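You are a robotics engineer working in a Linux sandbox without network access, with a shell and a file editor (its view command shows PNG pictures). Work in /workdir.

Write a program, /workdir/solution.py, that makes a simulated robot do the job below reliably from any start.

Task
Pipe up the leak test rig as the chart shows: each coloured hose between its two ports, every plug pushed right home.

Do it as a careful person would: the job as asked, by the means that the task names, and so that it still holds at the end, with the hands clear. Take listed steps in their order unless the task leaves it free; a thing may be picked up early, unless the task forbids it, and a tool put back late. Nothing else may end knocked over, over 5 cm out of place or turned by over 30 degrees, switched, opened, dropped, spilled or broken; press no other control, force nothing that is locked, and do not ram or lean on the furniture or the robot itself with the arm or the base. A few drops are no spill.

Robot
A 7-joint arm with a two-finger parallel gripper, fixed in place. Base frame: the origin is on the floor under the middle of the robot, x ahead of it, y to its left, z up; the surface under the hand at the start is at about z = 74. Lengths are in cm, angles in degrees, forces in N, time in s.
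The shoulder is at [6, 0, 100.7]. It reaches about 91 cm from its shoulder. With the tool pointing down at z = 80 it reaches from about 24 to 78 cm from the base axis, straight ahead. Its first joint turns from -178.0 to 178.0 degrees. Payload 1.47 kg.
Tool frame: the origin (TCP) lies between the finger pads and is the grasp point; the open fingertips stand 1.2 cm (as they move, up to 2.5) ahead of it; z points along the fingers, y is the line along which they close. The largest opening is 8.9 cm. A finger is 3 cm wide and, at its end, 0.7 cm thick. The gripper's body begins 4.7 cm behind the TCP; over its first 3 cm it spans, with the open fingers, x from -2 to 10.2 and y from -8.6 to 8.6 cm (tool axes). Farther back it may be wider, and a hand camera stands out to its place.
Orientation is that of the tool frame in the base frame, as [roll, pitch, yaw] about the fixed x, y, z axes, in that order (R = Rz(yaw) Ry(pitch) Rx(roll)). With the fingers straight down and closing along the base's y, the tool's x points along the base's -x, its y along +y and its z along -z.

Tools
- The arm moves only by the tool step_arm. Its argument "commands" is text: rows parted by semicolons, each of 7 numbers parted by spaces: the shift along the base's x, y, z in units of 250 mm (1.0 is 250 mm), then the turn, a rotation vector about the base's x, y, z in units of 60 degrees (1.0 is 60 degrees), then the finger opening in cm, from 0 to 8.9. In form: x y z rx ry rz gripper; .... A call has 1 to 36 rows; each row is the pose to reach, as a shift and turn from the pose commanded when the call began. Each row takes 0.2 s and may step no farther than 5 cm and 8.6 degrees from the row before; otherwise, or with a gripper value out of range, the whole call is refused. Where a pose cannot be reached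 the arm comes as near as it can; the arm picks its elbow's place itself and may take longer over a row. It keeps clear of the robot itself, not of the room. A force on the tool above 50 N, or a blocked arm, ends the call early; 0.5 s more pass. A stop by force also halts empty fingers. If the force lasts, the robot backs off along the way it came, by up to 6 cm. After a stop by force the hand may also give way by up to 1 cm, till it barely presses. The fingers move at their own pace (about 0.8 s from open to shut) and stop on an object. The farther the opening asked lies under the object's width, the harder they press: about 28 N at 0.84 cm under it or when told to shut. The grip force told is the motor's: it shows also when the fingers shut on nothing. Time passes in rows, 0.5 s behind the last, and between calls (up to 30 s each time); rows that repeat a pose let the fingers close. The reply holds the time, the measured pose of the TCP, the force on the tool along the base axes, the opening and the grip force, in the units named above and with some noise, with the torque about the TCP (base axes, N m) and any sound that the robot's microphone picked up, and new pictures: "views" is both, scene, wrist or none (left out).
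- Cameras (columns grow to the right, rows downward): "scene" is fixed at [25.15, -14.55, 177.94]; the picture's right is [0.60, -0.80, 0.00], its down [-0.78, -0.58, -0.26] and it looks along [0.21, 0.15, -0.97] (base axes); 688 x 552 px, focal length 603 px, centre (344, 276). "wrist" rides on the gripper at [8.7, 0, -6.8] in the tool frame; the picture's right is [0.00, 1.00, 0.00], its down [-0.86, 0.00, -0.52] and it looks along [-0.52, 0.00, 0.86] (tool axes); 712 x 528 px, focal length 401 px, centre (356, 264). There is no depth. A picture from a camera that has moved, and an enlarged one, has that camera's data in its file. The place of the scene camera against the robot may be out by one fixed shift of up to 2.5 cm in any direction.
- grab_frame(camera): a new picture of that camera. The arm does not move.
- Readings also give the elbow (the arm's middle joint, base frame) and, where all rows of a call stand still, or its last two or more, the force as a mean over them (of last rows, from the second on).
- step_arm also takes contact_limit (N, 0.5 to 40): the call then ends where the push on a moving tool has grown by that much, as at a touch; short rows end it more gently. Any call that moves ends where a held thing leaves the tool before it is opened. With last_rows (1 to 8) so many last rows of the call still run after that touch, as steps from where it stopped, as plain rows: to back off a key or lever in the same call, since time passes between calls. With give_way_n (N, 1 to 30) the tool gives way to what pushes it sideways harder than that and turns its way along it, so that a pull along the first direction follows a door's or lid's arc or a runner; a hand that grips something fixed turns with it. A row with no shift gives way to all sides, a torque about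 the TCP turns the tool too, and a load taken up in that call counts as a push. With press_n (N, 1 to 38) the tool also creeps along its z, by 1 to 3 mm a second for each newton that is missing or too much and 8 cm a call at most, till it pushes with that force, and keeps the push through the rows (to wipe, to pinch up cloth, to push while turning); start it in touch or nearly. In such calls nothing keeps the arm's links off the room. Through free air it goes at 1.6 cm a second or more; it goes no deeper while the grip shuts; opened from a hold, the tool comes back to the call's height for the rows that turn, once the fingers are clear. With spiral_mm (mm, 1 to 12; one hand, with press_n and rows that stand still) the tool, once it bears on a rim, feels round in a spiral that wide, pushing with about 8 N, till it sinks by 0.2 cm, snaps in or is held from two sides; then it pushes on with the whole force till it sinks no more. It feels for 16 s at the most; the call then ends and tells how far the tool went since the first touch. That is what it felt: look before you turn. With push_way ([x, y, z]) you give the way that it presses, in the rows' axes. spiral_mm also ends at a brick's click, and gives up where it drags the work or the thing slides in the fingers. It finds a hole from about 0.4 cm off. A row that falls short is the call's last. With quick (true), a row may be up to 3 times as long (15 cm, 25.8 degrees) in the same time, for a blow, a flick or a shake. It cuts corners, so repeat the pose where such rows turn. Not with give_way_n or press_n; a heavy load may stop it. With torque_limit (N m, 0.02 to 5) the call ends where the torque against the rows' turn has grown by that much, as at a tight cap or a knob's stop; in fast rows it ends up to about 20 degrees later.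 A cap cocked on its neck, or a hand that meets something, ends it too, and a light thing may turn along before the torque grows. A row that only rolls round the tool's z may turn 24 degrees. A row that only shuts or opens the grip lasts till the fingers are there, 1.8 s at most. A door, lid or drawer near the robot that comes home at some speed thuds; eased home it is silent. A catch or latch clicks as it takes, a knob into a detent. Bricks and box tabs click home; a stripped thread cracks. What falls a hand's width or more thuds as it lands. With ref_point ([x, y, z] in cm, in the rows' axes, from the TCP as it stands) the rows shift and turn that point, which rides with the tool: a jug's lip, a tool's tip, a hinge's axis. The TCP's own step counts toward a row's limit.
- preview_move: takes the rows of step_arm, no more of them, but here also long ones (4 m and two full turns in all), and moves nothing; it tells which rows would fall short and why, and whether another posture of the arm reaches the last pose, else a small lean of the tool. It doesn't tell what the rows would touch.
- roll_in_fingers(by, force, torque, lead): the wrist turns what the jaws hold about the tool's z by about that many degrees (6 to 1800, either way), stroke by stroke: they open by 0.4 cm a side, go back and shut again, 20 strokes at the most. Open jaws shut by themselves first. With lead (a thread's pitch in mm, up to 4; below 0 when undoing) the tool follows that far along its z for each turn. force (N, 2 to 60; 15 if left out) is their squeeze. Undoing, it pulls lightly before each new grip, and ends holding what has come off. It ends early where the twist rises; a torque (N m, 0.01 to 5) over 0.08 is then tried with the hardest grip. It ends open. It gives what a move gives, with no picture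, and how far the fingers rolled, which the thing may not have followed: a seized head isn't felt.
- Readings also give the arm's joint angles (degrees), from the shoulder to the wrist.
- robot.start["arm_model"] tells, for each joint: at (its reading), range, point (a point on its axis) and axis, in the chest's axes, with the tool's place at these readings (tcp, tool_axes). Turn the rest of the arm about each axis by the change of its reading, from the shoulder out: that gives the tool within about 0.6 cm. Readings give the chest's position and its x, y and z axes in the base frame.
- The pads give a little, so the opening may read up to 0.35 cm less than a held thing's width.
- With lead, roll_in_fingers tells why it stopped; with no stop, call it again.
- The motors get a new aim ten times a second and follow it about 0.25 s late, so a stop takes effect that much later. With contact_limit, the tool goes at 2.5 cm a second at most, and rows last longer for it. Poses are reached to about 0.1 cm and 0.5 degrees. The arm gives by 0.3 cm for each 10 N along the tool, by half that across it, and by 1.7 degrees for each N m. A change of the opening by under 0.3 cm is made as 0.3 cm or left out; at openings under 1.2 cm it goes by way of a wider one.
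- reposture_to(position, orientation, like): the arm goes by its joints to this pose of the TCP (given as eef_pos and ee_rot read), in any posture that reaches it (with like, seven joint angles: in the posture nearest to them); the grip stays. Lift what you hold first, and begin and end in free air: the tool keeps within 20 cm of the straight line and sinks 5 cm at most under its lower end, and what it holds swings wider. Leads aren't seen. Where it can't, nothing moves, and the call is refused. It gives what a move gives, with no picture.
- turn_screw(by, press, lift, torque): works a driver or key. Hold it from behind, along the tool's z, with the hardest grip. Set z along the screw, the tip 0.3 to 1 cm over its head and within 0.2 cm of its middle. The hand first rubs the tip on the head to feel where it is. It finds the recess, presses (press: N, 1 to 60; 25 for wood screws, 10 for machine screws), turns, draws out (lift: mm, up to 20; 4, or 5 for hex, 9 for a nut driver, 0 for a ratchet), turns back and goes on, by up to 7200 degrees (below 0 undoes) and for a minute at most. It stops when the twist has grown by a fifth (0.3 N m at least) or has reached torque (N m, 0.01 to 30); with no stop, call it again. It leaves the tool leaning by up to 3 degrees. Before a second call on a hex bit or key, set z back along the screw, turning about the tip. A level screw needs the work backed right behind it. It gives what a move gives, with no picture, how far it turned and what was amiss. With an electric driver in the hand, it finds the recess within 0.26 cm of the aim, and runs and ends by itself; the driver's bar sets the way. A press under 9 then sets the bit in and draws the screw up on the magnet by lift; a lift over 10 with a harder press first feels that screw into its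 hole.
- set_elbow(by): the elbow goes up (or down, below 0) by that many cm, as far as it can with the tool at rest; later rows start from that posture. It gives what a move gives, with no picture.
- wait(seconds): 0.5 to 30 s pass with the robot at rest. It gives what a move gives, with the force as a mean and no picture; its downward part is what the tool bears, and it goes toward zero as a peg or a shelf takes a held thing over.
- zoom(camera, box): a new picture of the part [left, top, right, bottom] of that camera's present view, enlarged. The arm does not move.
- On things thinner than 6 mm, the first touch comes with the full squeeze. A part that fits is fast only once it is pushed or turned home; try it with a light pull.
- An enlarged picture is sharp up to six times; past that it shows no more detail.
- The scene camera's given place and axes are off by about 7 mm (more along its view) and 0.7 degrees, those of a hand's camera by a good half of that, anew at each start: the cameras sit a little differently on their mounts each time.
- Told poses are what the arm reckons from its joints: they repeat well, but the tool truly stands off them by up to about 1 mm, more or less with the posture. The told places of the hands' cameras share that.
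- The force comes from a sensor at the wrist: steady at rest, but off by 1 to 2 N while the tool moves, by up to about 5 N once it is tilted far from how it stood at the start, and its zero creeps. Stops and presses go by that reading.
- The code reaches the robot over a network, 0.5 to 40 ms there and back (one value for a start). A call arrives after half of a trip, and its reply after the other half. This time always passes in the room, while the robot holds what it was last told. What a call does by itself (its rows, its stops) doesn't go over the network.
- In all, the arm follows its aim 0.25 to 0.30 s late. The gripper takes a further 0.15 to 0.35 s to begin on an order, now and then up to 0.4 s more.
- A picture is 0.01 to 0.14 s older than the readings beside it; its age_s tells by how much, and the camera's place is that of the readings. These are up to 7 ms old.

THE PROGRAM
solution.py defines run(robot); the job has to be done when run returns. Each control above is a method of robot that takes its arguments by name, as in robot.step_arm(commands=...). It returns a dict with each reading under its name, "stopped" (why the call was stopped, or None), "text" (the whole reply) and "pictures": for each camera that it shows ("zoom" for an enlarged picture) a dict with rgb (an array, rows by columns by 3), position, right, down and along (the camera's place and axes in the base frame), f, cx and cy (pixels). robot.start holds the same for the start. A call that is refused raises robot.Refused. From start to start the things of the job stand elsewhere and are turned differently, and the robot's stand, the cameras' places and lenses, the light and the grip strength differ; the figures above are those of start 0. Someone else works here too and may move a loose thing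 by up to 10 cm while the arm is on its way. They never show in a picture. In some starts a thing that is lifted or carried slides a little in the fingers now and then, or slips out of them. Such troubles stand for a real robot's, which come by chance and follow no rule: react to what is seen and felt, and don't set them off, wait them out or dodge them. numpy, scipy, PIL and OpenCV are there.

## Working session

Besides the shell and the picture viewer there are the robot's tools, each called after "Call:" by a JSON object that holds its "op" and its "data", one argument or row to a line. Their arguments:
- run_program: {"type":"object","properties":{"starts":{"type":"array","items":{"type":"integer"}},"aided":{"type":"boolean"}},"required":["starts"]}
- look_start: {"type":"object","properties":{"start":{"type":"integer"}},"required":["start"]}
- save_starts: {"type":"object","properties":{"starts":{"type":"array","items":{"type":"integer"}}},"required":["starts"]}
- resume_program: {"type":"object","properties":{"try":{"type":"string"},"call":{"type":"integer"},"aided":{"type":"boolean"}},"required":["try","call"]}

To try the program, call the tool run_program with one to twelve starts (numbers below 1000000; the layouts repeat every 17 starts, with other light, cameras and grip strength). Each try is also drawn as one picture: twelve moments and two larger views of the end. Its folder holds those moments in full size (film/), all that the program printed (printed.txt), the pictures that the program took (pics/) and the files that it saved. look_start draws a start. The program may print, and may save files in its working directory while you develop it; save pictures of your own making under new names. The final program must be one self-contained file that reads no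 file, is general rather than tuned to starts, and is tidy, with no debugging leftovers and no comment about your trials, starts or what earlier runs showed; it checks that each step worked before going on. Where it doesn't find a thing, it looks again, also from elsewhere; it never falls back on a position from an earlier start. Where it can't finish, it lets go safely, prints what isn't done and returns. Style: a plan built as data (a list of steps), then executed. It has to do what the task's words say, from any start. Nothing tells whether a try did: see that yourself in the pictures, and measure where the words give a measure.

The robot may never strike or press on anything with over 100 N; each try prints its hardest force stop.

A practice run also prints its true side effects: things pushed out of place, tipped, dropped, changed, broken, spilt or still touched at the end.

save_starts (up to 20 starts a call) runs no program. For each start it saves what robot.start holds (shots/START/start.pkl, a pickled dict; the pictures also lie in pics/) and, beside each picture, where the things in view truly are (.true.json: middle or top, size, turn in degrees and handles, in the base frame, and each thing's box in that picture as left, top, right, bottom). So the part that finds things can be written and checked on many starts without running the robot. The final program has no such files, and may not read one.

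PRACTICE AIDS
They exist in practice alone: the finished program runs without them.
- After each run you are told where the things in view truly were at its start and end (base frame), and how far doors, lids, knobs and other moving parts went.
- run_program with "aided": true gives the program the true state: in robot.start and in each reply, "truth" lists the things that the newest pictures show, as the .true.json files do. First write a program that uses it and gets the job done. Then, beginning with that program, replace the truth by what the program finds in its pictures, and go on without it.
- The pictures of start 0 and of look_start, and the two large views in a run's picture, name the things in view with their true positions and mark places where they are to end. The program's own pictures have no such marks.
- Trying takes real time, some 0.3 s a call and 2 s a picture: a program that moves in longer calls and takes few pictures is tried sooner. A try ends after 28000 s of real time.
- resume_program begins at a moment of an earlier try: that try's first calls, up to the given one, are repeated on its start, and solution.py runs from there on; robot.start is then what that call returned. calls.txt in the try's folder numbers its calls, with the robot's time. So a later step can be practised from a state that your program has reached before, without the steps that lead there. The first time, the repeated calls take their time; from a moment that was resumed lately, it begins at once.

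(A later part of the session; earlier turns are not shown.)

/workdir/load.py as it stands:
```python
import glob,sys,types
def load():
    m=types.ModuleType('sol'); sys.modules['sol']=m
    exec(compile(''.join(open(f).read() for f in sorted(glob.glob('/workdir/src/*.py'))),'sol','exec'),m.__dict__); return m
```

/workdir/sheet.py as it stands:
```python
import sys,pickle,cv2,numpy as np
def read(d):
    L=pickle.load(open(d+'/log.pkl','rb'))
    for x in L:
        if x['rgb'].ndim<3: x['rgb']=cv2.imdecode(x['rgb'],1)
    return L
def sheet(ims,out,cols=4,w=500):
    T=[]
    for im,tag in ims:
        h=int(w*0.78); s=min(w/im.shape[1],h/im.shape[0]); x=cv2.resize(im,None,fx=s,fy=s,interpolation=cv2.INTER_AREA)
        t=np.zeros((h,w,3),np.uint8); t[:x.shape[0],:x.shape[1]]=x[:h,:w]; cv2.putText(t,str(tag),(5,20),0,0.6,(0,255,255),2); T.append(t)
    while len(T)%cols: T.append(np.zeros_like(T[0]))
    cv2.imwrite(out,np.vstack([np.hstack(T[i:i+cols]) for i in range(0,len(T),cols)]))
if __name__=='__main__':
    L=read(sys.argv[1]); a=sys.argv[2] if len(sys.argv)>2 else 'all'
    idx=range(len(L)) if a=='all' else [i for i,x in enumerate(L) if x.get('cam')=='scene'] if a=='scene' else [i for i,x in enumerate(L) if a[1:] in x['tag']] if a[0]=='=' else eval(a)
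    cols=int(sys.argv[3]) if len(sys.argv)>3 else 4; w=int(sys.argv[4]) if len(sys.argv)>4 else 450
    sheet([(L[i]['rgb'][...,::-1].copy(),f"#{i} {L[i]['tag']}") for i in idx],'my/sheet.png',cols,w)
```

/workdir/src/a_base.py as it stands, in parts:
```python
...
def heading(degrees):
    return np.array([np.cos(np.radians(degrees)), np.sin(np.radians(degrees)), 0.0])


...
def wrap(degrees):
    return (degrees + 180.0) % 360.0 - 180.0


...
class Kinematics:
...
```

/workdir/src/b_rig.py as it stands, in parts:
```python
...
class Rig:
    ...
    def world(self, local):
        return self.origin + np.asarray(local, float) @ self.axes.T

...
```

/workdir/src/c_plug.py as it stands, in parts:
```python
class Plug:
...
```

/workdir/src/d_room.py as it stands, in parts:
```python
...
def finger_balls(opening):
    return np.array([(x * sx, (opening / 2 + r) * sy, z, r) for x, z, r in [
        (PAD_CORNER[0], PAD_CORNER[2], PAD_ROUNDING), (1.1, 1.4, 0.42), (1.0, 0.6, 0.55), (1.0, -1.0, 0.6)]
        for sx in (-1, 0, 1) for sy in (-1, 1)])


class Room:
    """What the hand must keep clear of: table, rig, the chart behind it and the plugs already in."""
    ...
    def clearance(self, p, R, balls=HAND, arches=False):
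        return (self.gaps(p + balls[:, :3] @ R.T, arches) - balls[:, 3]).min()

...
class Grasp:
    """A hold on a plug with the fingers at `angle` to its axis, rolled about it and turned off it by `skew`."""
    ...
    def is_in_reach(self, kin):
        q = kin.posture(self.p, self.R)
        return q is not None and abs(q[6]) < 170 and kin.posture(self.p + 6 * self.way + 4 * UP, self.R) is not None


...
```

View /workdir/my/sheet.png

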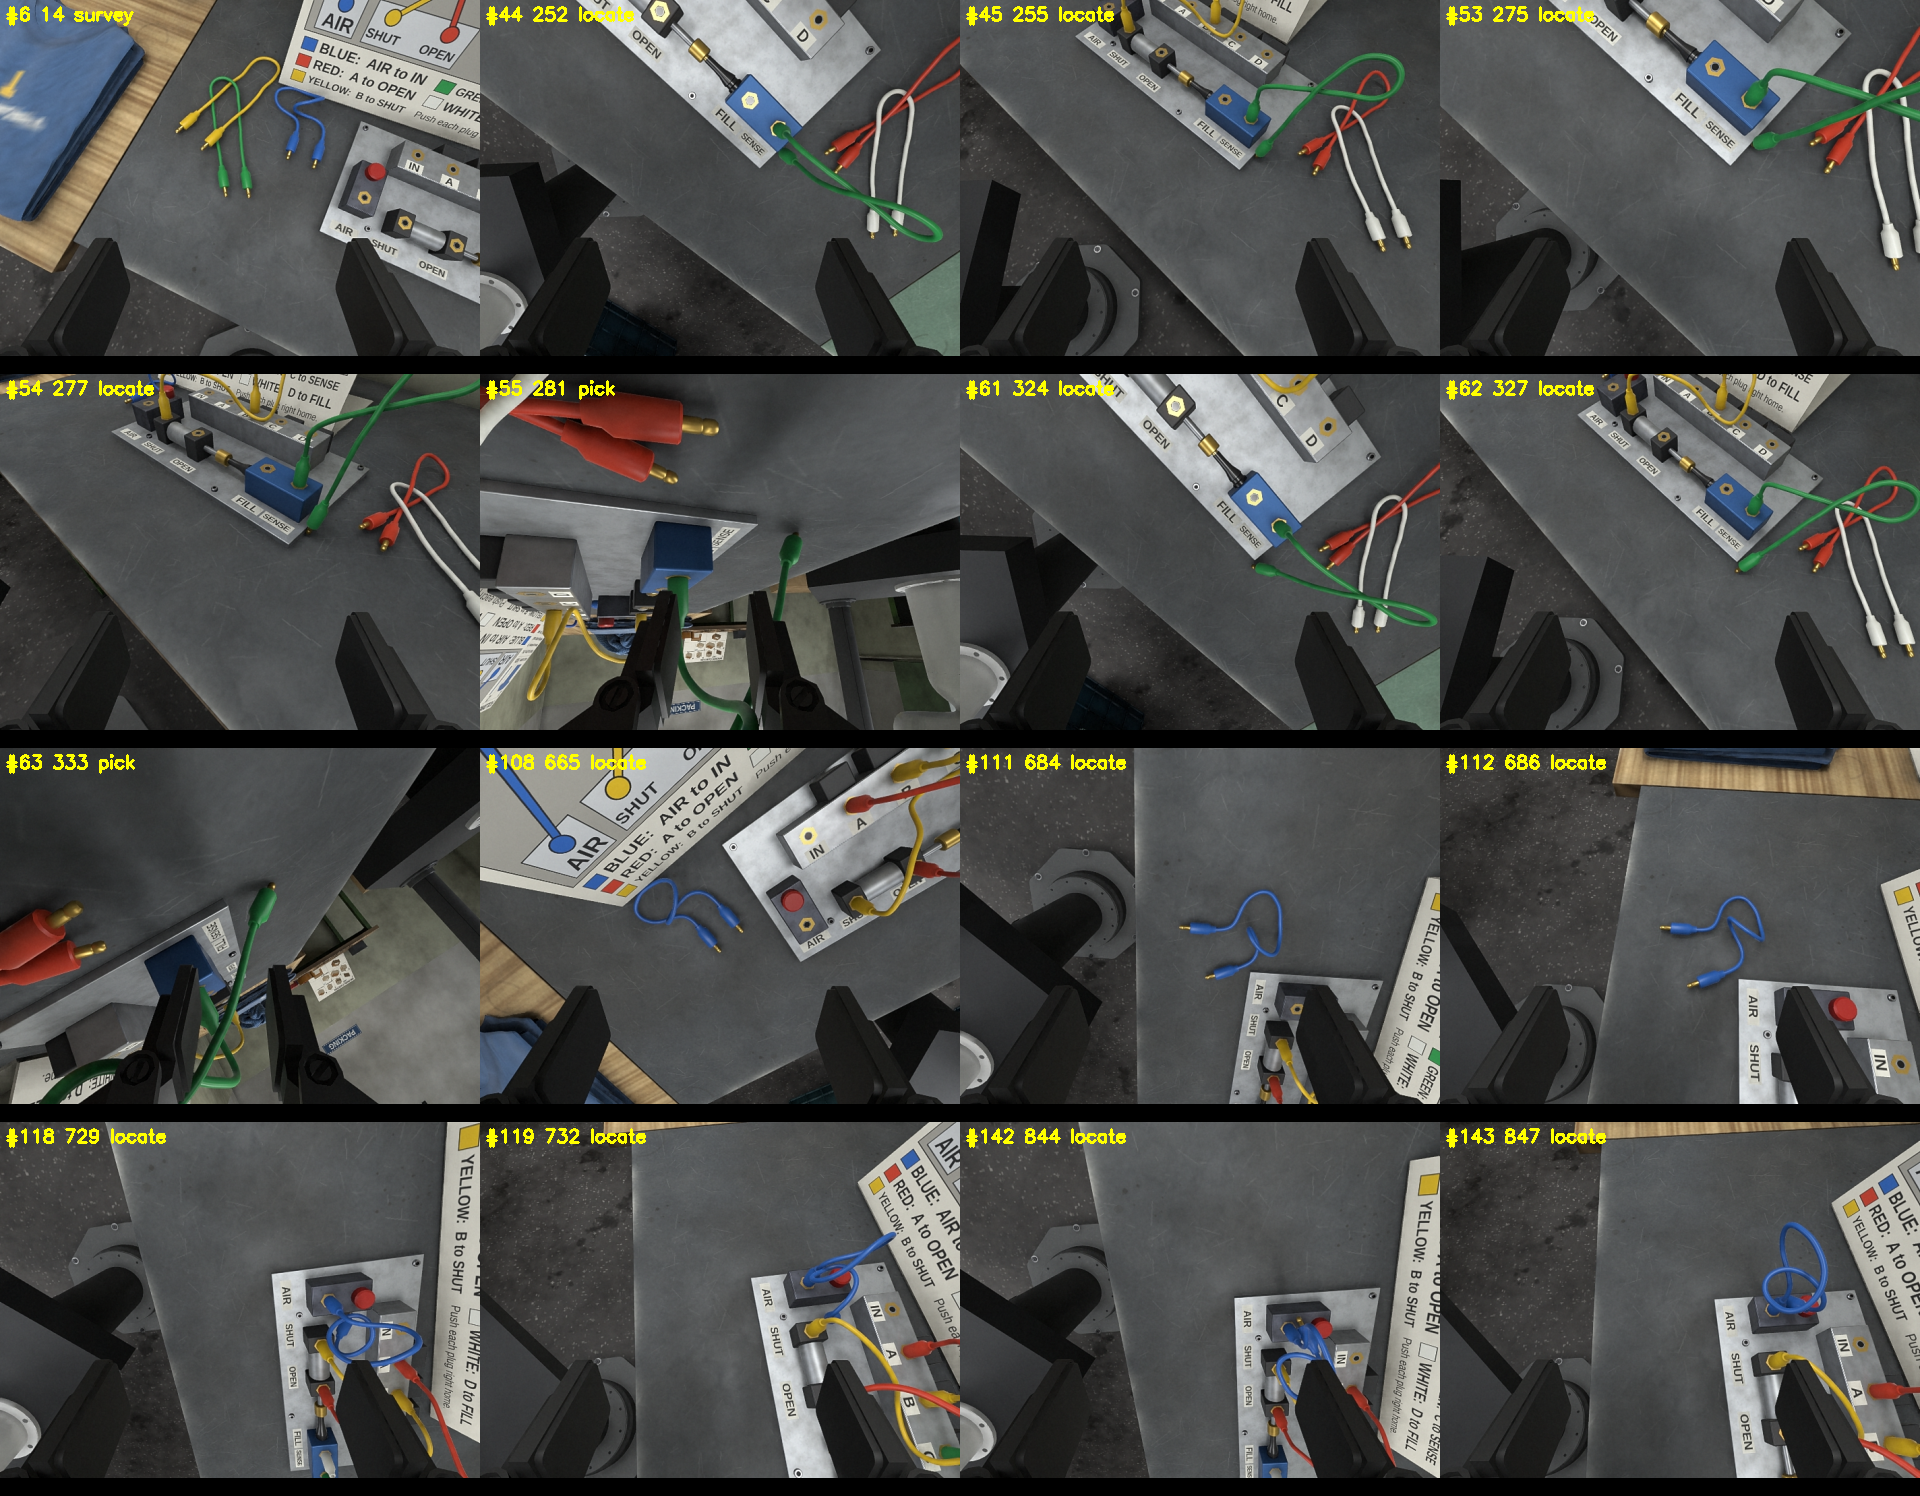

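```bash
cd /workdir; grep -n -B22 -A6 'rock_home the hand was stopped' runs/019_start2/trace.txt | cut -c1-170; python - <<'EOF'
import sheet,subprocess
L=sheet.read('runs/019_start2')
print([(i,x['tag']) for i,x in enumerate(L) if x.get('cam')=='scene'])
EOF
```

```text
770-> push_home SHUT 215.03196893392405 
771-> measure_hold held [-0.76 0.00 2.84] ang32.0 y0.000 s0.00
772-   537 pic#89 zoom wrist
773-< measure_hold held [-0.70 0.02 2.94] ang32.0 y0.017 s4.21 err[0.15 0.08 -0.09] yaw-97 tilt1/3 prior err[0.16 0.06 0.03] yaw157 tilt0/3
774-   538 step_a 5  715.1 [39.99, 42.87, 83.13] [-179, 32, -144] F [-1.0, 0.7, 0.1] op 1.49 q [81, 18, -33, 134, -39, 0, -124]  
775-> enter 
776-   539 step_a 1  715.9 [40.0, 42.87, 82.83] [-179, 32, -144] F [-1.0, 0.8, -0.1] op 1.49 q [81, 19, -33, 134, -39, -1, -124]  
777-   540 step_a 1  716.6 [40.03, 42.86, 82.56] [-179, 32, -144] F [-1.1, 0.0, 1.9] op 1.49 q [82, 20, -33, 134, -39, -2, -124]  
778-   541 step_a 1  717.4 [40.03, 42.87, 82.56] [-179, 32, -144] F [-2.4, -1.5, 6.2] op 1.49 q [82, 20, -34, 134, -39, -2, -123]  
779-   542 step_a 1  718.2 [39.99, 42.89, 82.96] [-179, 32, -144] F [-1.3, 0.5, -0.1] op 1.49 q [81, 19, -33, 134, -39, -1, -124]  
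780-   543 step_a 2  719.2 [40.33, 42.86, 82.76] [-179, 32, -144] F [-1.2, 0.7, -0.1] op 1.49 q [80, 19, -32, 134, -39, -1, -124]  
781-   544 step_a 1  720.0 [40.3, 42.92, 82.46] [-179, 32, -144] F [-1.7, 0.9, 0.2] op 1.49 q [80, 20, -32, 133, -39, -2, -124]  
782-   545 step_a 1  720.7 [40.26, 42.99, 82.33] [-179, 32, -144] F [-2.1, 2.7, 2.4] op 1.49 q [81, 20, -33, 133, -39, -2, -123]  
783-   546 step_a 1  721.5 [40.23, 43.03, 82.16] [-179, 32, -144] F [-3.0, 0.3, 5.3] op 1.49 q [82, 21, -34, 133, -39, -2, -123]  
784-< enter sunk 0.97 off[0.06 0.28 0.00] n8
785-> rock_home 215.03196893392405 
786-   547 step_a 1  722.3 [40.14, 42.83, 81.69] [180, 35, -145] F [-2.1, 1.2, 5.2] op 1.49 q [91, 25, -45, 135, -41, -10, -118]  
787-   548 step_a 1  723.0 [40.06, 42.83, 81.65] [-180, 36, -145] F [-1.1, 0.9, 7.3] op 1.49 q [94, 26, -47, 135, -40, -10, -117]  
788-   549 step_a 1  723.8 [40.11, 42.83, 81.57] [-180, 36, -145] F [-2.4, -0.4, 11.6] op 1.49 q [94, 26, -48, 135, -40, -11, -118]  
789-   550 step_a 1  724.6 [40.1, 42.84, 81.5] [180, 36, -145] F [-2.4, -0.6, 14.3] op 1.49 q [93, 26, -46, 135, -41, -11, -117]  
790-   551 step_a 1  725.4 [40.12, 42.85, 81.44] [180, 36, -145] F [-2.0, -1.3, 17.8] op 1.49 q [94, 27, -47, 135, -40, -12, -117]  
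791-   552 step_a 1  726.3 [40.1, 42.85, 81.09] [180, 35, -145] F [-1.1, 2.2, 0.1] op 1.49 q [93, 27, -46, 135, -41, -11, -117] stopped in row 1: the force on the tool pa
792:! rock_home the hand was stopped at the port
793-   553 step_a 1  727.0 [40.1, 42.86, 81.1] [-180, 35, -145] F [0.1, 1.1, -3.8] op 1.49 q [92, 27, -46, 135, -41, -11, -117]  {'stops so far': '1, the hardest at 50 N'
794-! push_home the hand was stopped at the port
795-   554 pic#90 zoom scene
796-> recover None 
797-   555 step_a 4  728.4 [40.09, 42.93, 87.32] [-180, 35, -145] F [-1.1, 0.3, -0.1] op 1.49 q [89, 13, -41, 135, -42, 2, -122]  {'heard': 'pop', 'stops so far': '1, the
798-> put_down None 
[(10, '30 /lay_free_end'), (11, '32 /bring'), (13, '56 /connect'), (29, '147 FAIL pick'), (30, '163 /lay_free_end'), (31, '165 /bring'), (33, '190 /connect'), (49, '279 FAIL pick'), (50, '295 /lay_free_end'), (51, '297 /bring'), (53, '322 /connect'), (60, '359 /bring'), (62, '385 /connect'), (66, '401 /lay_free_end'), (67, '403 /bring'), (69, '426 /connect'), (73, '444 /bring'), (75, '482 /connect'), (79, '494 FAIL pick'), (83, '512 FAIL lay_free_end'), (87, '534 /lay_free_end'), (88, '536 /bring'), (90, '554 FAIL push_home'), (97, '586 /lay_free_end'), (98, '588 /bring'), (100, '614 /connect'), (104, '632 /bring'), (106, '657 /connect'), (110, '676 /lay_free_end'), (111, '678 /bring'), (113, '714 /connect'), (117, '733 /bring'), (119, '760 /connect'), (126, '794 FAIL lay_free_end'), (130, '813 FAIL pick'), (134, '835 /lay_free_end'), (135, '837 /bring'), (137, '866 /connect'), (143, '887 /bring'), (145, '913 /connect')]
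```

```bash
cd /workdir; sed -n '/> connect blue IN/,/fit for a grasp/p' runs/019_start2/trace.txt | head -48 | cut -c1-200
```

```text
> connect blue IN AIR 
> fetch blue IN AIR 
> locate blue AIR 0 
   57 repost 1  78.8 [37.76, 42.45, 108.59] [-166, 6, -21] F [-0.2, 0.7, -0.1] op 8.88 q [34, 1, 15, 100, 11, 68, 68]  
   58 repost 1  79.9 [35.89, 41.04, 100.36] [-180, -10, 0] F [0.1, 0.0, 0.1] op 8.88 q [38, 2, 19, 110, -10, 63, 62]  
   59 pic#14 grab_frame wrist
   60 repost 1  81.3 [25.45, 40.59, 106.62] [-177, -32, -6] F [0.0, -0.2, -0.2] op 8.88 q [66, -13, 12, 121, -31, 68, 93]  
   61 repost 1  82.7 [17.47, 41.23, 97.53] [180, -52, -1] F [0.6, -0.3, -0.2] op 8.88 q [95, -3, 4, 130, -54, 75, 125]  
   62 pic#15 grab_frame wrist
< locate blue [-10.9 -22.6 0.9] az-76 dip-0 s1.00 err[-0.05 -0.08 0.03] yaw-0 tilt90/90
> pick angle120 roll-10 skew0 op3.0 sh0.0 cost2.7 [-10.9 -22.6 0.9]
   63 repost 1  87.7 [32.09, 34.86, 86.87] [168, 29, -126] F [-0.6, 0.5, 0.1] op 8.88 q [59, -8, -3, 152, 59, 12, 123]  
   64 step_a 1  89.2 [32.07, 34.89, 86.87] [168, 29, -126] F [-0.5, 0.6, -0.1] op 3.0 q [59, -8, -3, 152, 59, 12, 123]  
   65 step_a 2  90.2 [31.95, 34.86, 82.91] [168, 29, -126] F [-0.2, 0.9, 0.0] op 3.0 q [62, 0, -4, 149, 83, 10, 101]  
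   66 pic#16 grab_frame wrist
   67 step_a 1  91.2 [31.5, 35.23, 78.89] [169, 29, -126] F [-0.5, 1.0, 0.0] op 3.0 q [62, 9, -3, 144, 105, 10, 79]  
   68 step_a 5 {'contact_limit': 6} 92.8 [31.11, 35.36, 77.21] [169, 29, -126] F [-0.7, 0.9, 0.8] op 3.0 q [58, 12, 0, 142, 114, 10, 70] stopped in row 5: the force on the tool changed by as much as w
   69 step_a 1  94.2 [31.11, 35.35, 77.2] [169, 29, -126] F [-0.3, 0.7, 0.0] op 1.49 q [59, 12, 0, 142, 114, 10, 70]  
   70 step_a 4  95.6 [32.29, 34.65, 85.06] [169, 29, -126] F [-0.4, 0.6, -0.1] op 1.49 q [55, -4, 2, 151, 70, 11, 112]  
< pick held [0.30 -0.00 2.75] ang122.0 y0.000 s0.00
> put_down AIR 
   71 step_a 9  98.1 [32.68, 33.69, 78.06] [180, 32, -75] F [-0.4, 1.0, 0.2] op 1.49 q [46, 10, -2, 143, 73, 29, 54]  
   72 step_a 2 {'contact_limit': 4} 99.1 [32.75, 33.74, 77.22] [-180, 32, -75] F [-0.3, 0.9, -0.1] op 1.49 q [46, 12, -1, 142, 75, 29, 51]  
> let_go 
   73 step_a 1  100.2 [32.75, 33.74, 77.22] [-180, 32, -75] F [-0.5, 0.9, 0.1] op 2.76 q [46, 12, -1, 142, 75, 29, 51]  
   74 step_a 5 {'contact_limit': 15} 101.8 [32.65, 33.73, 79.73] [-180, 32, -75] F [-0.1, 1.3, -0.5] op 2.76 q [47, 7, -2, 144, 69, 30, 58]  
   75 step_a 3  103.0 [32.79, 33.69, 87.98] [-180, 32, -75] F [-0.1, 1.0, 0.0] op 2.76 q [45, -6, -3, 145, 51, 37, 77]  
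   76 step_a 1  104.8 [32.82, 33.7, 87.93] [-180, 32, -75] F [-0.3, 1.2, -0.1] op 8.88 q [45, -6, -3, 145, 51, 37, 77]  
> locate blue AIR 0 
   77 repost 1  106.8 [35.04, 34.54, 92.63] [-180, -10, -7] F [-0.1, -0.2, 0.0] op 8.88 q [46, -4, 7, 130, -11, 49, 67]  
   78 pic#17 grab_frame wrist
   79 repost 1  108.9 [22.43, 36.09, 89.75] [-180, -52, -8] F [0.7, -0.4, -0.8] op 8.88 q [79, -1, 11, 141, -58, 66, 135]  
   80 pic#18 grab_frame wrist
< locate blue [-9.0 -22.5 0.9] az-68 dip0 s1.00 err[0.04 -0.08 0.11] yaw0 tilt90/90
> pick angle105 roll-10 skew0 op3.0 sh0.0 cost2.4 [-9.0 -22.5 0.9]
   81 repost 1  112.4 [33.95, 34.31, 86.74] [170, 15, -115] F [-0.4, 0.6, 0.2] op 8.88 q [56, -2, -9, 141, 26, 33, 139]  
   82 step_a 1  114.0 [33.96, 34.35, 86.75] [170, 15, -115] F [-0.7, 0.6, 0.3] op 2.95 q [56, -2, -9, 141, 26, 33, 139]  
   83 step_a 2  115.0 [33.86, 34.29, 82.78] [169, 15, -115] F [-0.4, 0.9, 0.1] op 2.95 q [56, 3, -8, 142, 35, 27, 132]  
   84 pic#19 grab_frame wrist
   85 step_a 1  115.9 [33.24, 34.7, 78.87] [170, 14, -115] F [0.1, 0.7, 0.0] op 2.95 q [56, 10, -6, 142, 42, 22, 127]  
   86 step_a 6 {'contact_limit': 6} 117.7 [33.07, 34.81, 77.06] [170, 14, -115] F [-0.9, -0.5, 3.5] op 2.95 q [56, 13, -4, 141, 46, 20, 123]  
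   87 step_a 1  119.0 [33.1, 34.81, 76.96] [170, 15, -116] F [0.9, 0.0, 3.2] op 1.49 q [55, 13, -4, 141, 48, 19, 121]  
   88 step_a 4  120.4 [34.28, 34.19, 84.78] [170, 15, -116] F [-0.4, 0.7, -0.1] op 1.49 q [55, 1, -9, 141, 30, 31, 136]  
< pick held [0.35 0.00 2.38] ang107.0 y0.000 s0.00
> put_down AIR 
   89 step_a 8  122.7 [32.45, 34.64, 77.9] [-180, 17, -75] F [-0.1, 1.0, -0.4] op 1.49 q [52, 11, -1, 142, 40, 22, 89]  
   90 step_a 2 {'contact_limit': 4} 123.7 [32.44, 34.62, 77.07] [-180, 17, -75] F [-0.5, 0.7, 0.1] op 1.49 q [52, 12, -1, 142, 41, 21, 88]  
> let_go 
```

```bash
cd /workdir; sed -n 791p runs/019_start2/trace.txt; cat > t12.py <<'EOF'
import sys,pickle,numpy as np,itertools
from load import load; S=load()
run='runs/019_start2'
o,r,m=pickle.load(open(run+'/rig.pkl','rb')); rig=S.Rig(o,r); room=S.Room(rig); room.filled={'AIR'}
kin=S.Kinematics(pickle.load(open('shots/2/start.pkl','rb')))
for u,v,az in((-10.9,-22.6,-76),(-9,-19.5,-65),(-17.7,-17.4,-135)):
  p=S.Plug('blue',rig.world((u,v,.85)),S.heading(r+az),1)
  for a in(36,42,48):
    print(u,v,a,end=': ')
    for roll,skew in((0,0),(20,0),(-20,0),(32,12),(-32,-12),(32,-12),(-32,12),(20,12),(-20,-12)):
        g=S.Grasp(p,a,roll,skew,2.3)
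        print(f"{room.clearance(g.p,g.R):.1f}/{room.clearance(g.p,g.R,S.finger_balls(2.3)):.2f}{'+' if g.is_in_reach(kin) else '-'}",end=' ')
    print()
EOF
python t12.py; python sheet.py runs/019_start2 "[14,15,26,27,28,29,46,47,48,49,78,79,129,130,89,90]" 4 480
```

```text
   552 step_a 1  726.3 [40.1, 42.85, 81.09] [180, 35, -145] F [-1.1, 2.2, 0.1] op 1.49 q [93, 27, -46, 135, -41, -11, -117] stopped in row 1: the force on the tool passed its limit at 50 N (the readings are from after the stop); the commanded pose is now the measured one {'heard': 'snap', 'stops so far': '1, the hardest at 50 N', 'stopped in row 1': 'the force on the tool passed its limit at 50 N (the readings are from after the stop); the commanded pose is now the measured one'}
-10.9 -22.6 36: -0.7/0.25- -1.2/-0.25+ -0.4/-0.25+ 0.0/-0.53+ -2.1/-0.53+ -0.8/-0.45+ -0.6/-0.45+ 0.0/-0.26- -1.4/-0.26- 
-10.9 -22.6 42: -0.6/0.25- -0.7/-0.25+ 0.1/-0.25+ 0.4/-0.55+ -1.4/-0.55+ -0.4/-0.43+ -0.4/-0.43+ 0.6/-0.28- -1.3/-0.28+ 
-10.9 -22.6 48: -0.1/0.25- -0.1/-0.25+ 0.5/-0.25+ 0.7/-0.57+ -1.2/-0.57+ 0.3/-0.41+ 0.3/-0.41+ 1.3/-0.29- -0.4/-0.29+ 
-9 -19.5 36: -1.2/0.25+ -1.4/-0.25- -1.7/-0.25- -1.1/-0.53- -4.0/-0.53- -1.1/-0.45+ -2.1/-0.45- -1.6/-0.26- -2.0/-0.26- 
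-9 -19.5 42: -0.8/0.25+ -0.7/-0.25- -1.4/-0.25+ -0.6/-0.55- -2.6/-0.55- -0.7/-0.43+ -1.9/-0.43- -1.0/-0.28- -1.2/-0.28- 
-9 -19.5 48: -0.5/0.25+ -0.7/-0.25- -1.0/-0.25+ -0.1/-0.57+ -2.2/-0.57- -0.4/-0.41+ -1.7/-0.41+ -0.3/-0.29- -0.9/-0.29+ 
-17.7 -17.4 36: -1.1/-0.25+ -1.9/-0.38+ -1.4/-0.25+ -5.2/-0.58- -1.1/-0.53- -2.3/-0.58+ -0.9/-0.45- -2.5/-0.43- -1.4/-0.26+ 
-17.7 -17.4 42: -0.9/-0.25+ -1.4/-0.35+ -0.7/-0.25- -3.9/-0.71- -0.6/-0.55- -1.8/-0.52+ 0.0/-0.43- -1.6/-0.39- -0.6/-0.28+ 
-17.7 -17.4 48: -0.7/-0.25+ -0.8/-0.47+ -0.1/-0.25- -2.4/-0.72- 0.1/-0.57- -1.3/-0.47+ 0.9/-0.41- -0.8/-0.36- 0.4/-0.29+ 
```

View /workdir/my/sheet.png

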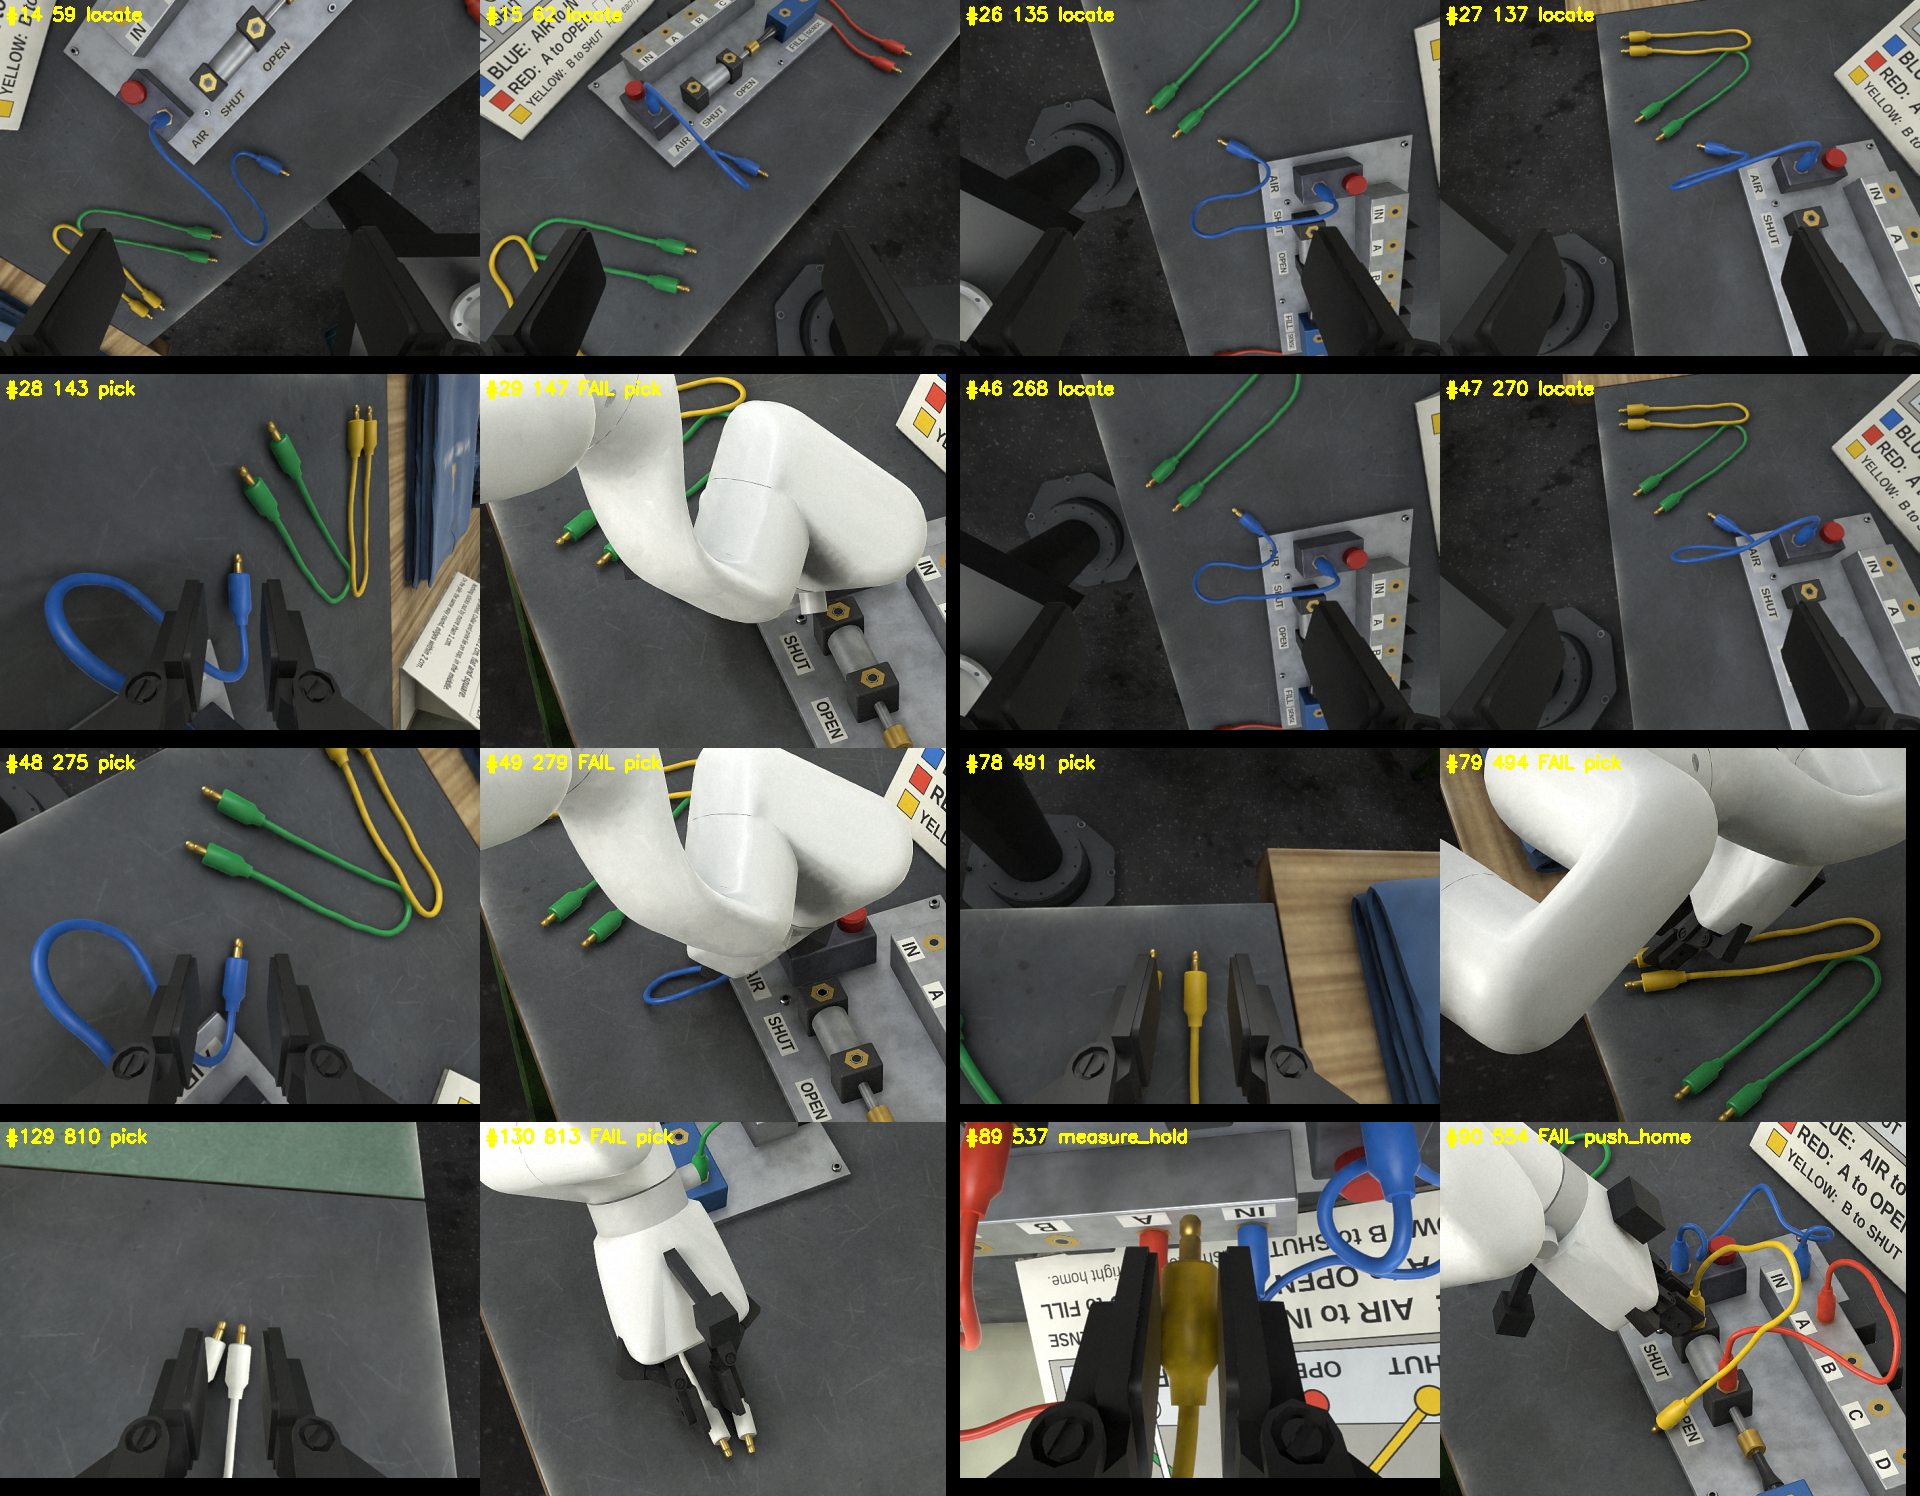

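```bash
cd /workdir; cat > t13.py <<'EOF'
import sys,re,pickle,numpy as np,glob
from load import load; S=load()
rows=[]
for run in sys.argv[1:]:
    o,r,m=pickle.load(open(run+'/rig.pkl','rb')); side=None
    for l in open(run+'/trace.txt'):
        if l.startswith('> push_home'): port=l.split()[2]; side=float(l.split()[3])
        if l.startswith('> pick'): pk=l.split()[2:5]
        if l.startswith('> unplug'): pk=['unplug']
        if l.startswith('< measure_hold'):
            g=re.search(r'held \[(.*?)\] ang(\S+) y(\S+) s(\S+) err\[(.*?)\] yaw\S+ tilt\d+/(\d+)',l)
            if not g: continue
            err=np.array(g[5].split(),float); e=[err@S.heading(side),err@S.heading(side+90),err[2]]; ang,y,sc,tilt=map(float,(g[2],g[3],g[4],g[6]))
        if l.startswith('< enter'):
            g=re.search(r'sunk (\S+) off\[(.*?)\] n(\d+)',l); off=np.array(g[2].split(),float)
            f=[off@S.heading(side-r),off@S.heading(side-r+90)]
            print(run[5:],f'{port:5}',f'lean{S.wrap(side-r):5.0f} ang{ang:3.0f} y{y:6.2f} sc{sc:4.1f} T{tilt:2.0f} err',np.round(e,2),'off',np.round(f,2),'n',g[3],' '.join(pk))
            rows.append((*e,*f))
print(np.mean(rows,0).round(3),np.std(rows,0).round(3))
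EOF
python t13.py runs/019*
```

```text
019_start11 SENSE lean    0 ang 32 y -0.02 sc 3.5 T 0 err [ 0.08  0.06 -0.13] off [0.08 0.08] n 4 angle30 roll0 skew0
019_start11 C     lean -180 ang 32 y  0.02 sc 3.7 T 1 err [-0.03  0.   -0.1 ] off [-0.06  0.02] n 4 angle30 roll90 skew0
019_start11 SHUT  lean    0 ang 32 y -0.02 sc 3.9 T 2 err [-0.08  0.04 -0.18] off [ 0.05 -0.01] n 4 angle30 roll0 skew0
019_start11 B     lean -180 ang 38 y  0.02 sc 4.0 T 4 err [ 0.16 -0.03 -0.07] off [-0.06 -0.08] n 4 angle36 roll30 skew0
019_start11 OPEN  lean  -20 ang 38 y  0.02 sc 3.8 T 1 err [ 0.02 -0.01 -0.05] off [ 0.12 -0.02] n 5 angle36 roll0 skew0
019_start11 A     lean -180 ang 32 y  0.00 sc 0.0 T 6 err [-0.01  0.05 -0.16] off [-0.36  0.11] n 28 angle30 roll30 skew0
019_start11 AIR   lean -180 ang 44 y  0.00 sc 0.0 T 6 err [ 0.04 -0.11 -0.11] off [-0.11 -0.31] n 8 angle42 roll0 skew-6
019_start11 IN    lean -180 ang 38 y  0.00 sc 0.0 T 1 err [ 0.01 -0.   -0.17] off [-0.05 -0.11] n 4 angle36 roll0 skew0
019_start11 FILL  lean -160 ang 33 y  0.02 sc 3.3 T 2 err [-0.02 -0.02 -0.07] off [0.05 0.05] n 4 angle30 roll0 skew0
019_start11 D     lean    0 ang 32 y -0.02 sc 3.2 T 0 err [-0.06  0.05 -0.06] off [ 0.05 -0.04] n 4 angle30 roll0 skew0
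019_start11 D     lean    0 ang 38 y  0.02 sc 3.1 T 3 err [-0.07  0.   -0.09] off [0.06 0.03] n 4 angle36 roll10 skew6
019_start13 AIR   lean -180 ang 44 y  0.14 sc 4.1 T 8 err [-0.04 -0.    0.06] off [-0.02 -0.09] n 4 angle42 roll-10 skew12
019_start13 IN    lean -180 ang 44 y -0.04 sc 3.6 T 3 err [0.07 0.06 0.05] off [0.04 0.03] n 4 angle42 roll0 skew0
019_start13 OPEN  lean -160 ang 38 y -0.14 sc 3.5 T 5 err [-0.02 -0.06 -0.04] off [ 0.02 -0.04] n 4 angle36 roll32 skew-6
019_start13 A     lean    0 ang 32 y  0.00 sc 4.0 T 3 err [-0.05  0.01 -0.  ] off [-0.02 -0.06] n 5 angle30 roll105 skew-6
019_start13 SHUT  lean -100 ang 38 y  0.00 sc 3.8 T 4 err [ 0.11 -0.   -0.06] off [-0.24  0.06] n 8 angle36 roll0 skew0
019_start13 B     lean    0 ang 32 y  0.04 sc 3.9 T 4 err [ 0.08 -0.04  0.01] off [-0.1 -0. ] n 4 angle30 roll0 skew0
019_start13 SENSE lean    0 ang 44 y  0.04 sc 3.3 T 1 err [-0.01 -0.03 -0.02] off [-0.04 -0.05] n 4 angle42 roll0 skew0
019_start13 C     lean    0 ang 32 y  0.00 sc 0.0 T 2 err [0.06 0.03 0.01] off [-0.04  0.47] n 11 angle30 roll10 skew0
019_start13 C     lean    0 ang 32 y  0.00 sc 0.0 T 3 err [ 0.08 -0.01 -0.11] off [ 0.01 -0.04] n 5 angle30 roll0 skew0
019_start13 FILL  lean -160 ang 32 y  0.00 sc 0.0 T 4 err [-0.13 -0.13  0.01] off [-0.22 -0.19] n 8 angle30 roll0 skew-6
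019_start13 D     lean  -20 ang 44 y  0.17 sc 3.4 T 3 err [ 0.08 -0.18 -0.05] off [-0.13 -0.51] n 60 angle42 roll-30 skew0
019_start2 AIR   lean    0 ang 38 y -0.02 sc 4.2 T 1 err [-0.04 -0.04 -0.07] off [ 0.01 -0.02] n 4 angle36 roll0 skew0
019_start2 AIR   lean    0 ang 30 y -0.00 sc 3.8 T 2 err [ 0.05  0.05 -0.04] off [-0.11 -0.11] n 4 unplug
019_start2 AIR   lean -180 ang 30 y  0.02 sc 3.7 T 2 err [ 0.03 -0.04 -0.06] off [-0.01 -0.06] n 4 unplug
019_start2 IN    lean -180 ang 38 y  0.00 sc 0.0 T 0 err [-0.01  0.04 -0.03] off [0.04 0.04] n 4 angle36 roll-10 skew0
019_start2 OPEN  lean  -20 ang 44 y -0.00 sc 4.2 T 1 err [ 0.04 -0.01 -0.04] off [ 0.01 -0.01] n 4 angle42 roll10 skew0
019_start2 A     lean    0 ang 32 y  0.04 sc 4.0 T 3 err [-0.13  0.04 -0.12] off [-0.29 -0.05] n 17 angle30 roll-15 skew6
019_start2 SHUT  lean -100 ang 32 y  0.02 sc 4.2 T 3 err [-0.17  0.02 -0.09] off [-0.29  0.01] n 8 angle30 roll-10 skew0
019_start2 SHUT  lean -100 ang 32 y  0.10 sc 4.0 T 7 err [0.04 0.04 0.03] off [-0.01 -0.  ] n 4 angle30 roll20 skew6
019_start2 B     lean  -20 ang 44 y -0.04 sc 4.1 T 1 err [-0.07 -0.   -0.04] off [-0.1   0.08] n 4 angle42 roll15 skew0
019_start2 SENSE lean    0 ang 44 y -0.04 sc 3.8 T 0 err [-0.18  0.01 -0.08] off [-0.24 -0.  ] n 16 angle42 roll-10 skew0
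019_start2 C     lean    0 ang 32 y  0.00 sc 0.0 T 2 err [-0.01  0.01  0.02] off [ 0.01 -0.13] n 4 angle30 roll30 skew0
019_start2 FILL  lean -160 ang 38 y  0.00 sc 0.0 T 2 err [-0.05  0.02 -0.07] off [-0.24  0.02] n 8 angle36 roll0 skew0
019_start2 D     lean  -20 ang 44 y -0.12 sc 3.2 T 6 err [-0.02  0.03  0.  ] off [-0.01  0.04] n 4 angle42 roll-30 skew-6
019_start8 SHUT  lean -180 ang 38 y  0.12 sc 3.8 T 4 err [-0.19 -0.02 -0.04] off [-0.22 -0.25] n 8 angle36 roll10 skew6
019_start8 B     lean -180 ang 32 y  0.05 sc 3.3 T 1 err [-0.21 -0.03 -0.1 ] off [-0.23 -0.08] n 28 angle30 roll120 skew0
019_start8 SENSE lean -160 ang 44 y  0.04 sc 3.7 T 2 err [-0.08 -0.08 -0.03] off [-0.11 -0.  ] n 4 angle42 roll0 skew0
019_start8 SENSE lean -180 ang 30 y  0.05 sc 3.6 T 1 err [ 0.05 -0.08  0.03] off [ 0.01 -0.16] n 4 unplug
019_start8 C     lean    0 ang 32 y  0.00 sc 0.0 T 2 err [-0.07  0.03  0.05] off [-0.16 -0.06] n 20 angle30 roll-45 skew0
019_start8 FILL  lean -180 ang 32 y  0.04 sc 2.9 T 1 err [-0.04 -0.11  0.02] off [-0.08 -0.09] n 4 angle30 roll0 skew0
019_start8 D     lean  -20 ang 44 y  0.00 sc 0.0 T 2 err [-0.07 -0.03  0.01] off [0.04 0.  ] n 4 angle42 roll-45 skew0
019_start8 OPEN  lean  -20 ang 32 y -0.02 sc 3.9 T 2 err [ 0.04  0.01 -0.06] off [ 0.02 -0.09] n 4 angle30 roll0 skew0
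019_start8 A     lean -180 ang 32 y  0.00 sc 0.0 T 2 err [-0.05  0.05  0.08] off [-0.18  0.14] n 28 angle30 roll32 skew0
019_start8 AIR   lean -180 ang 32 y  0.00 sc 0.0 T 1 err [-0.04  0.01 -0.36] off [ 0.04 -0.04] n 5 angle30 roll0 skew0
019_start8 AIR   lean -180 ang 30 y  0.07 sc 3.2 T 1 err [ 0.04 -0.04 -0.02] off [-0.04 -0.11] n 4 unplug
019_start8 AIR   lean  -80 ang 30 y  0.05 sc 3.4 T 0 err [-0.   -0.01  0.11] off [ 0.02 -0.19] n 4 unplug
019_start8 AIR   lean -180 ang 32 y  0.02 sc 3.3 T 1 err [ 0.04 -0.04  0.06] off [-0.03 -0.01] n 4 angle30 roll0 skew0
[-0.017 -0.01  -0.045 -0.065 -0.038] [0.079 0.05  0.079 0.113 0.132]
```

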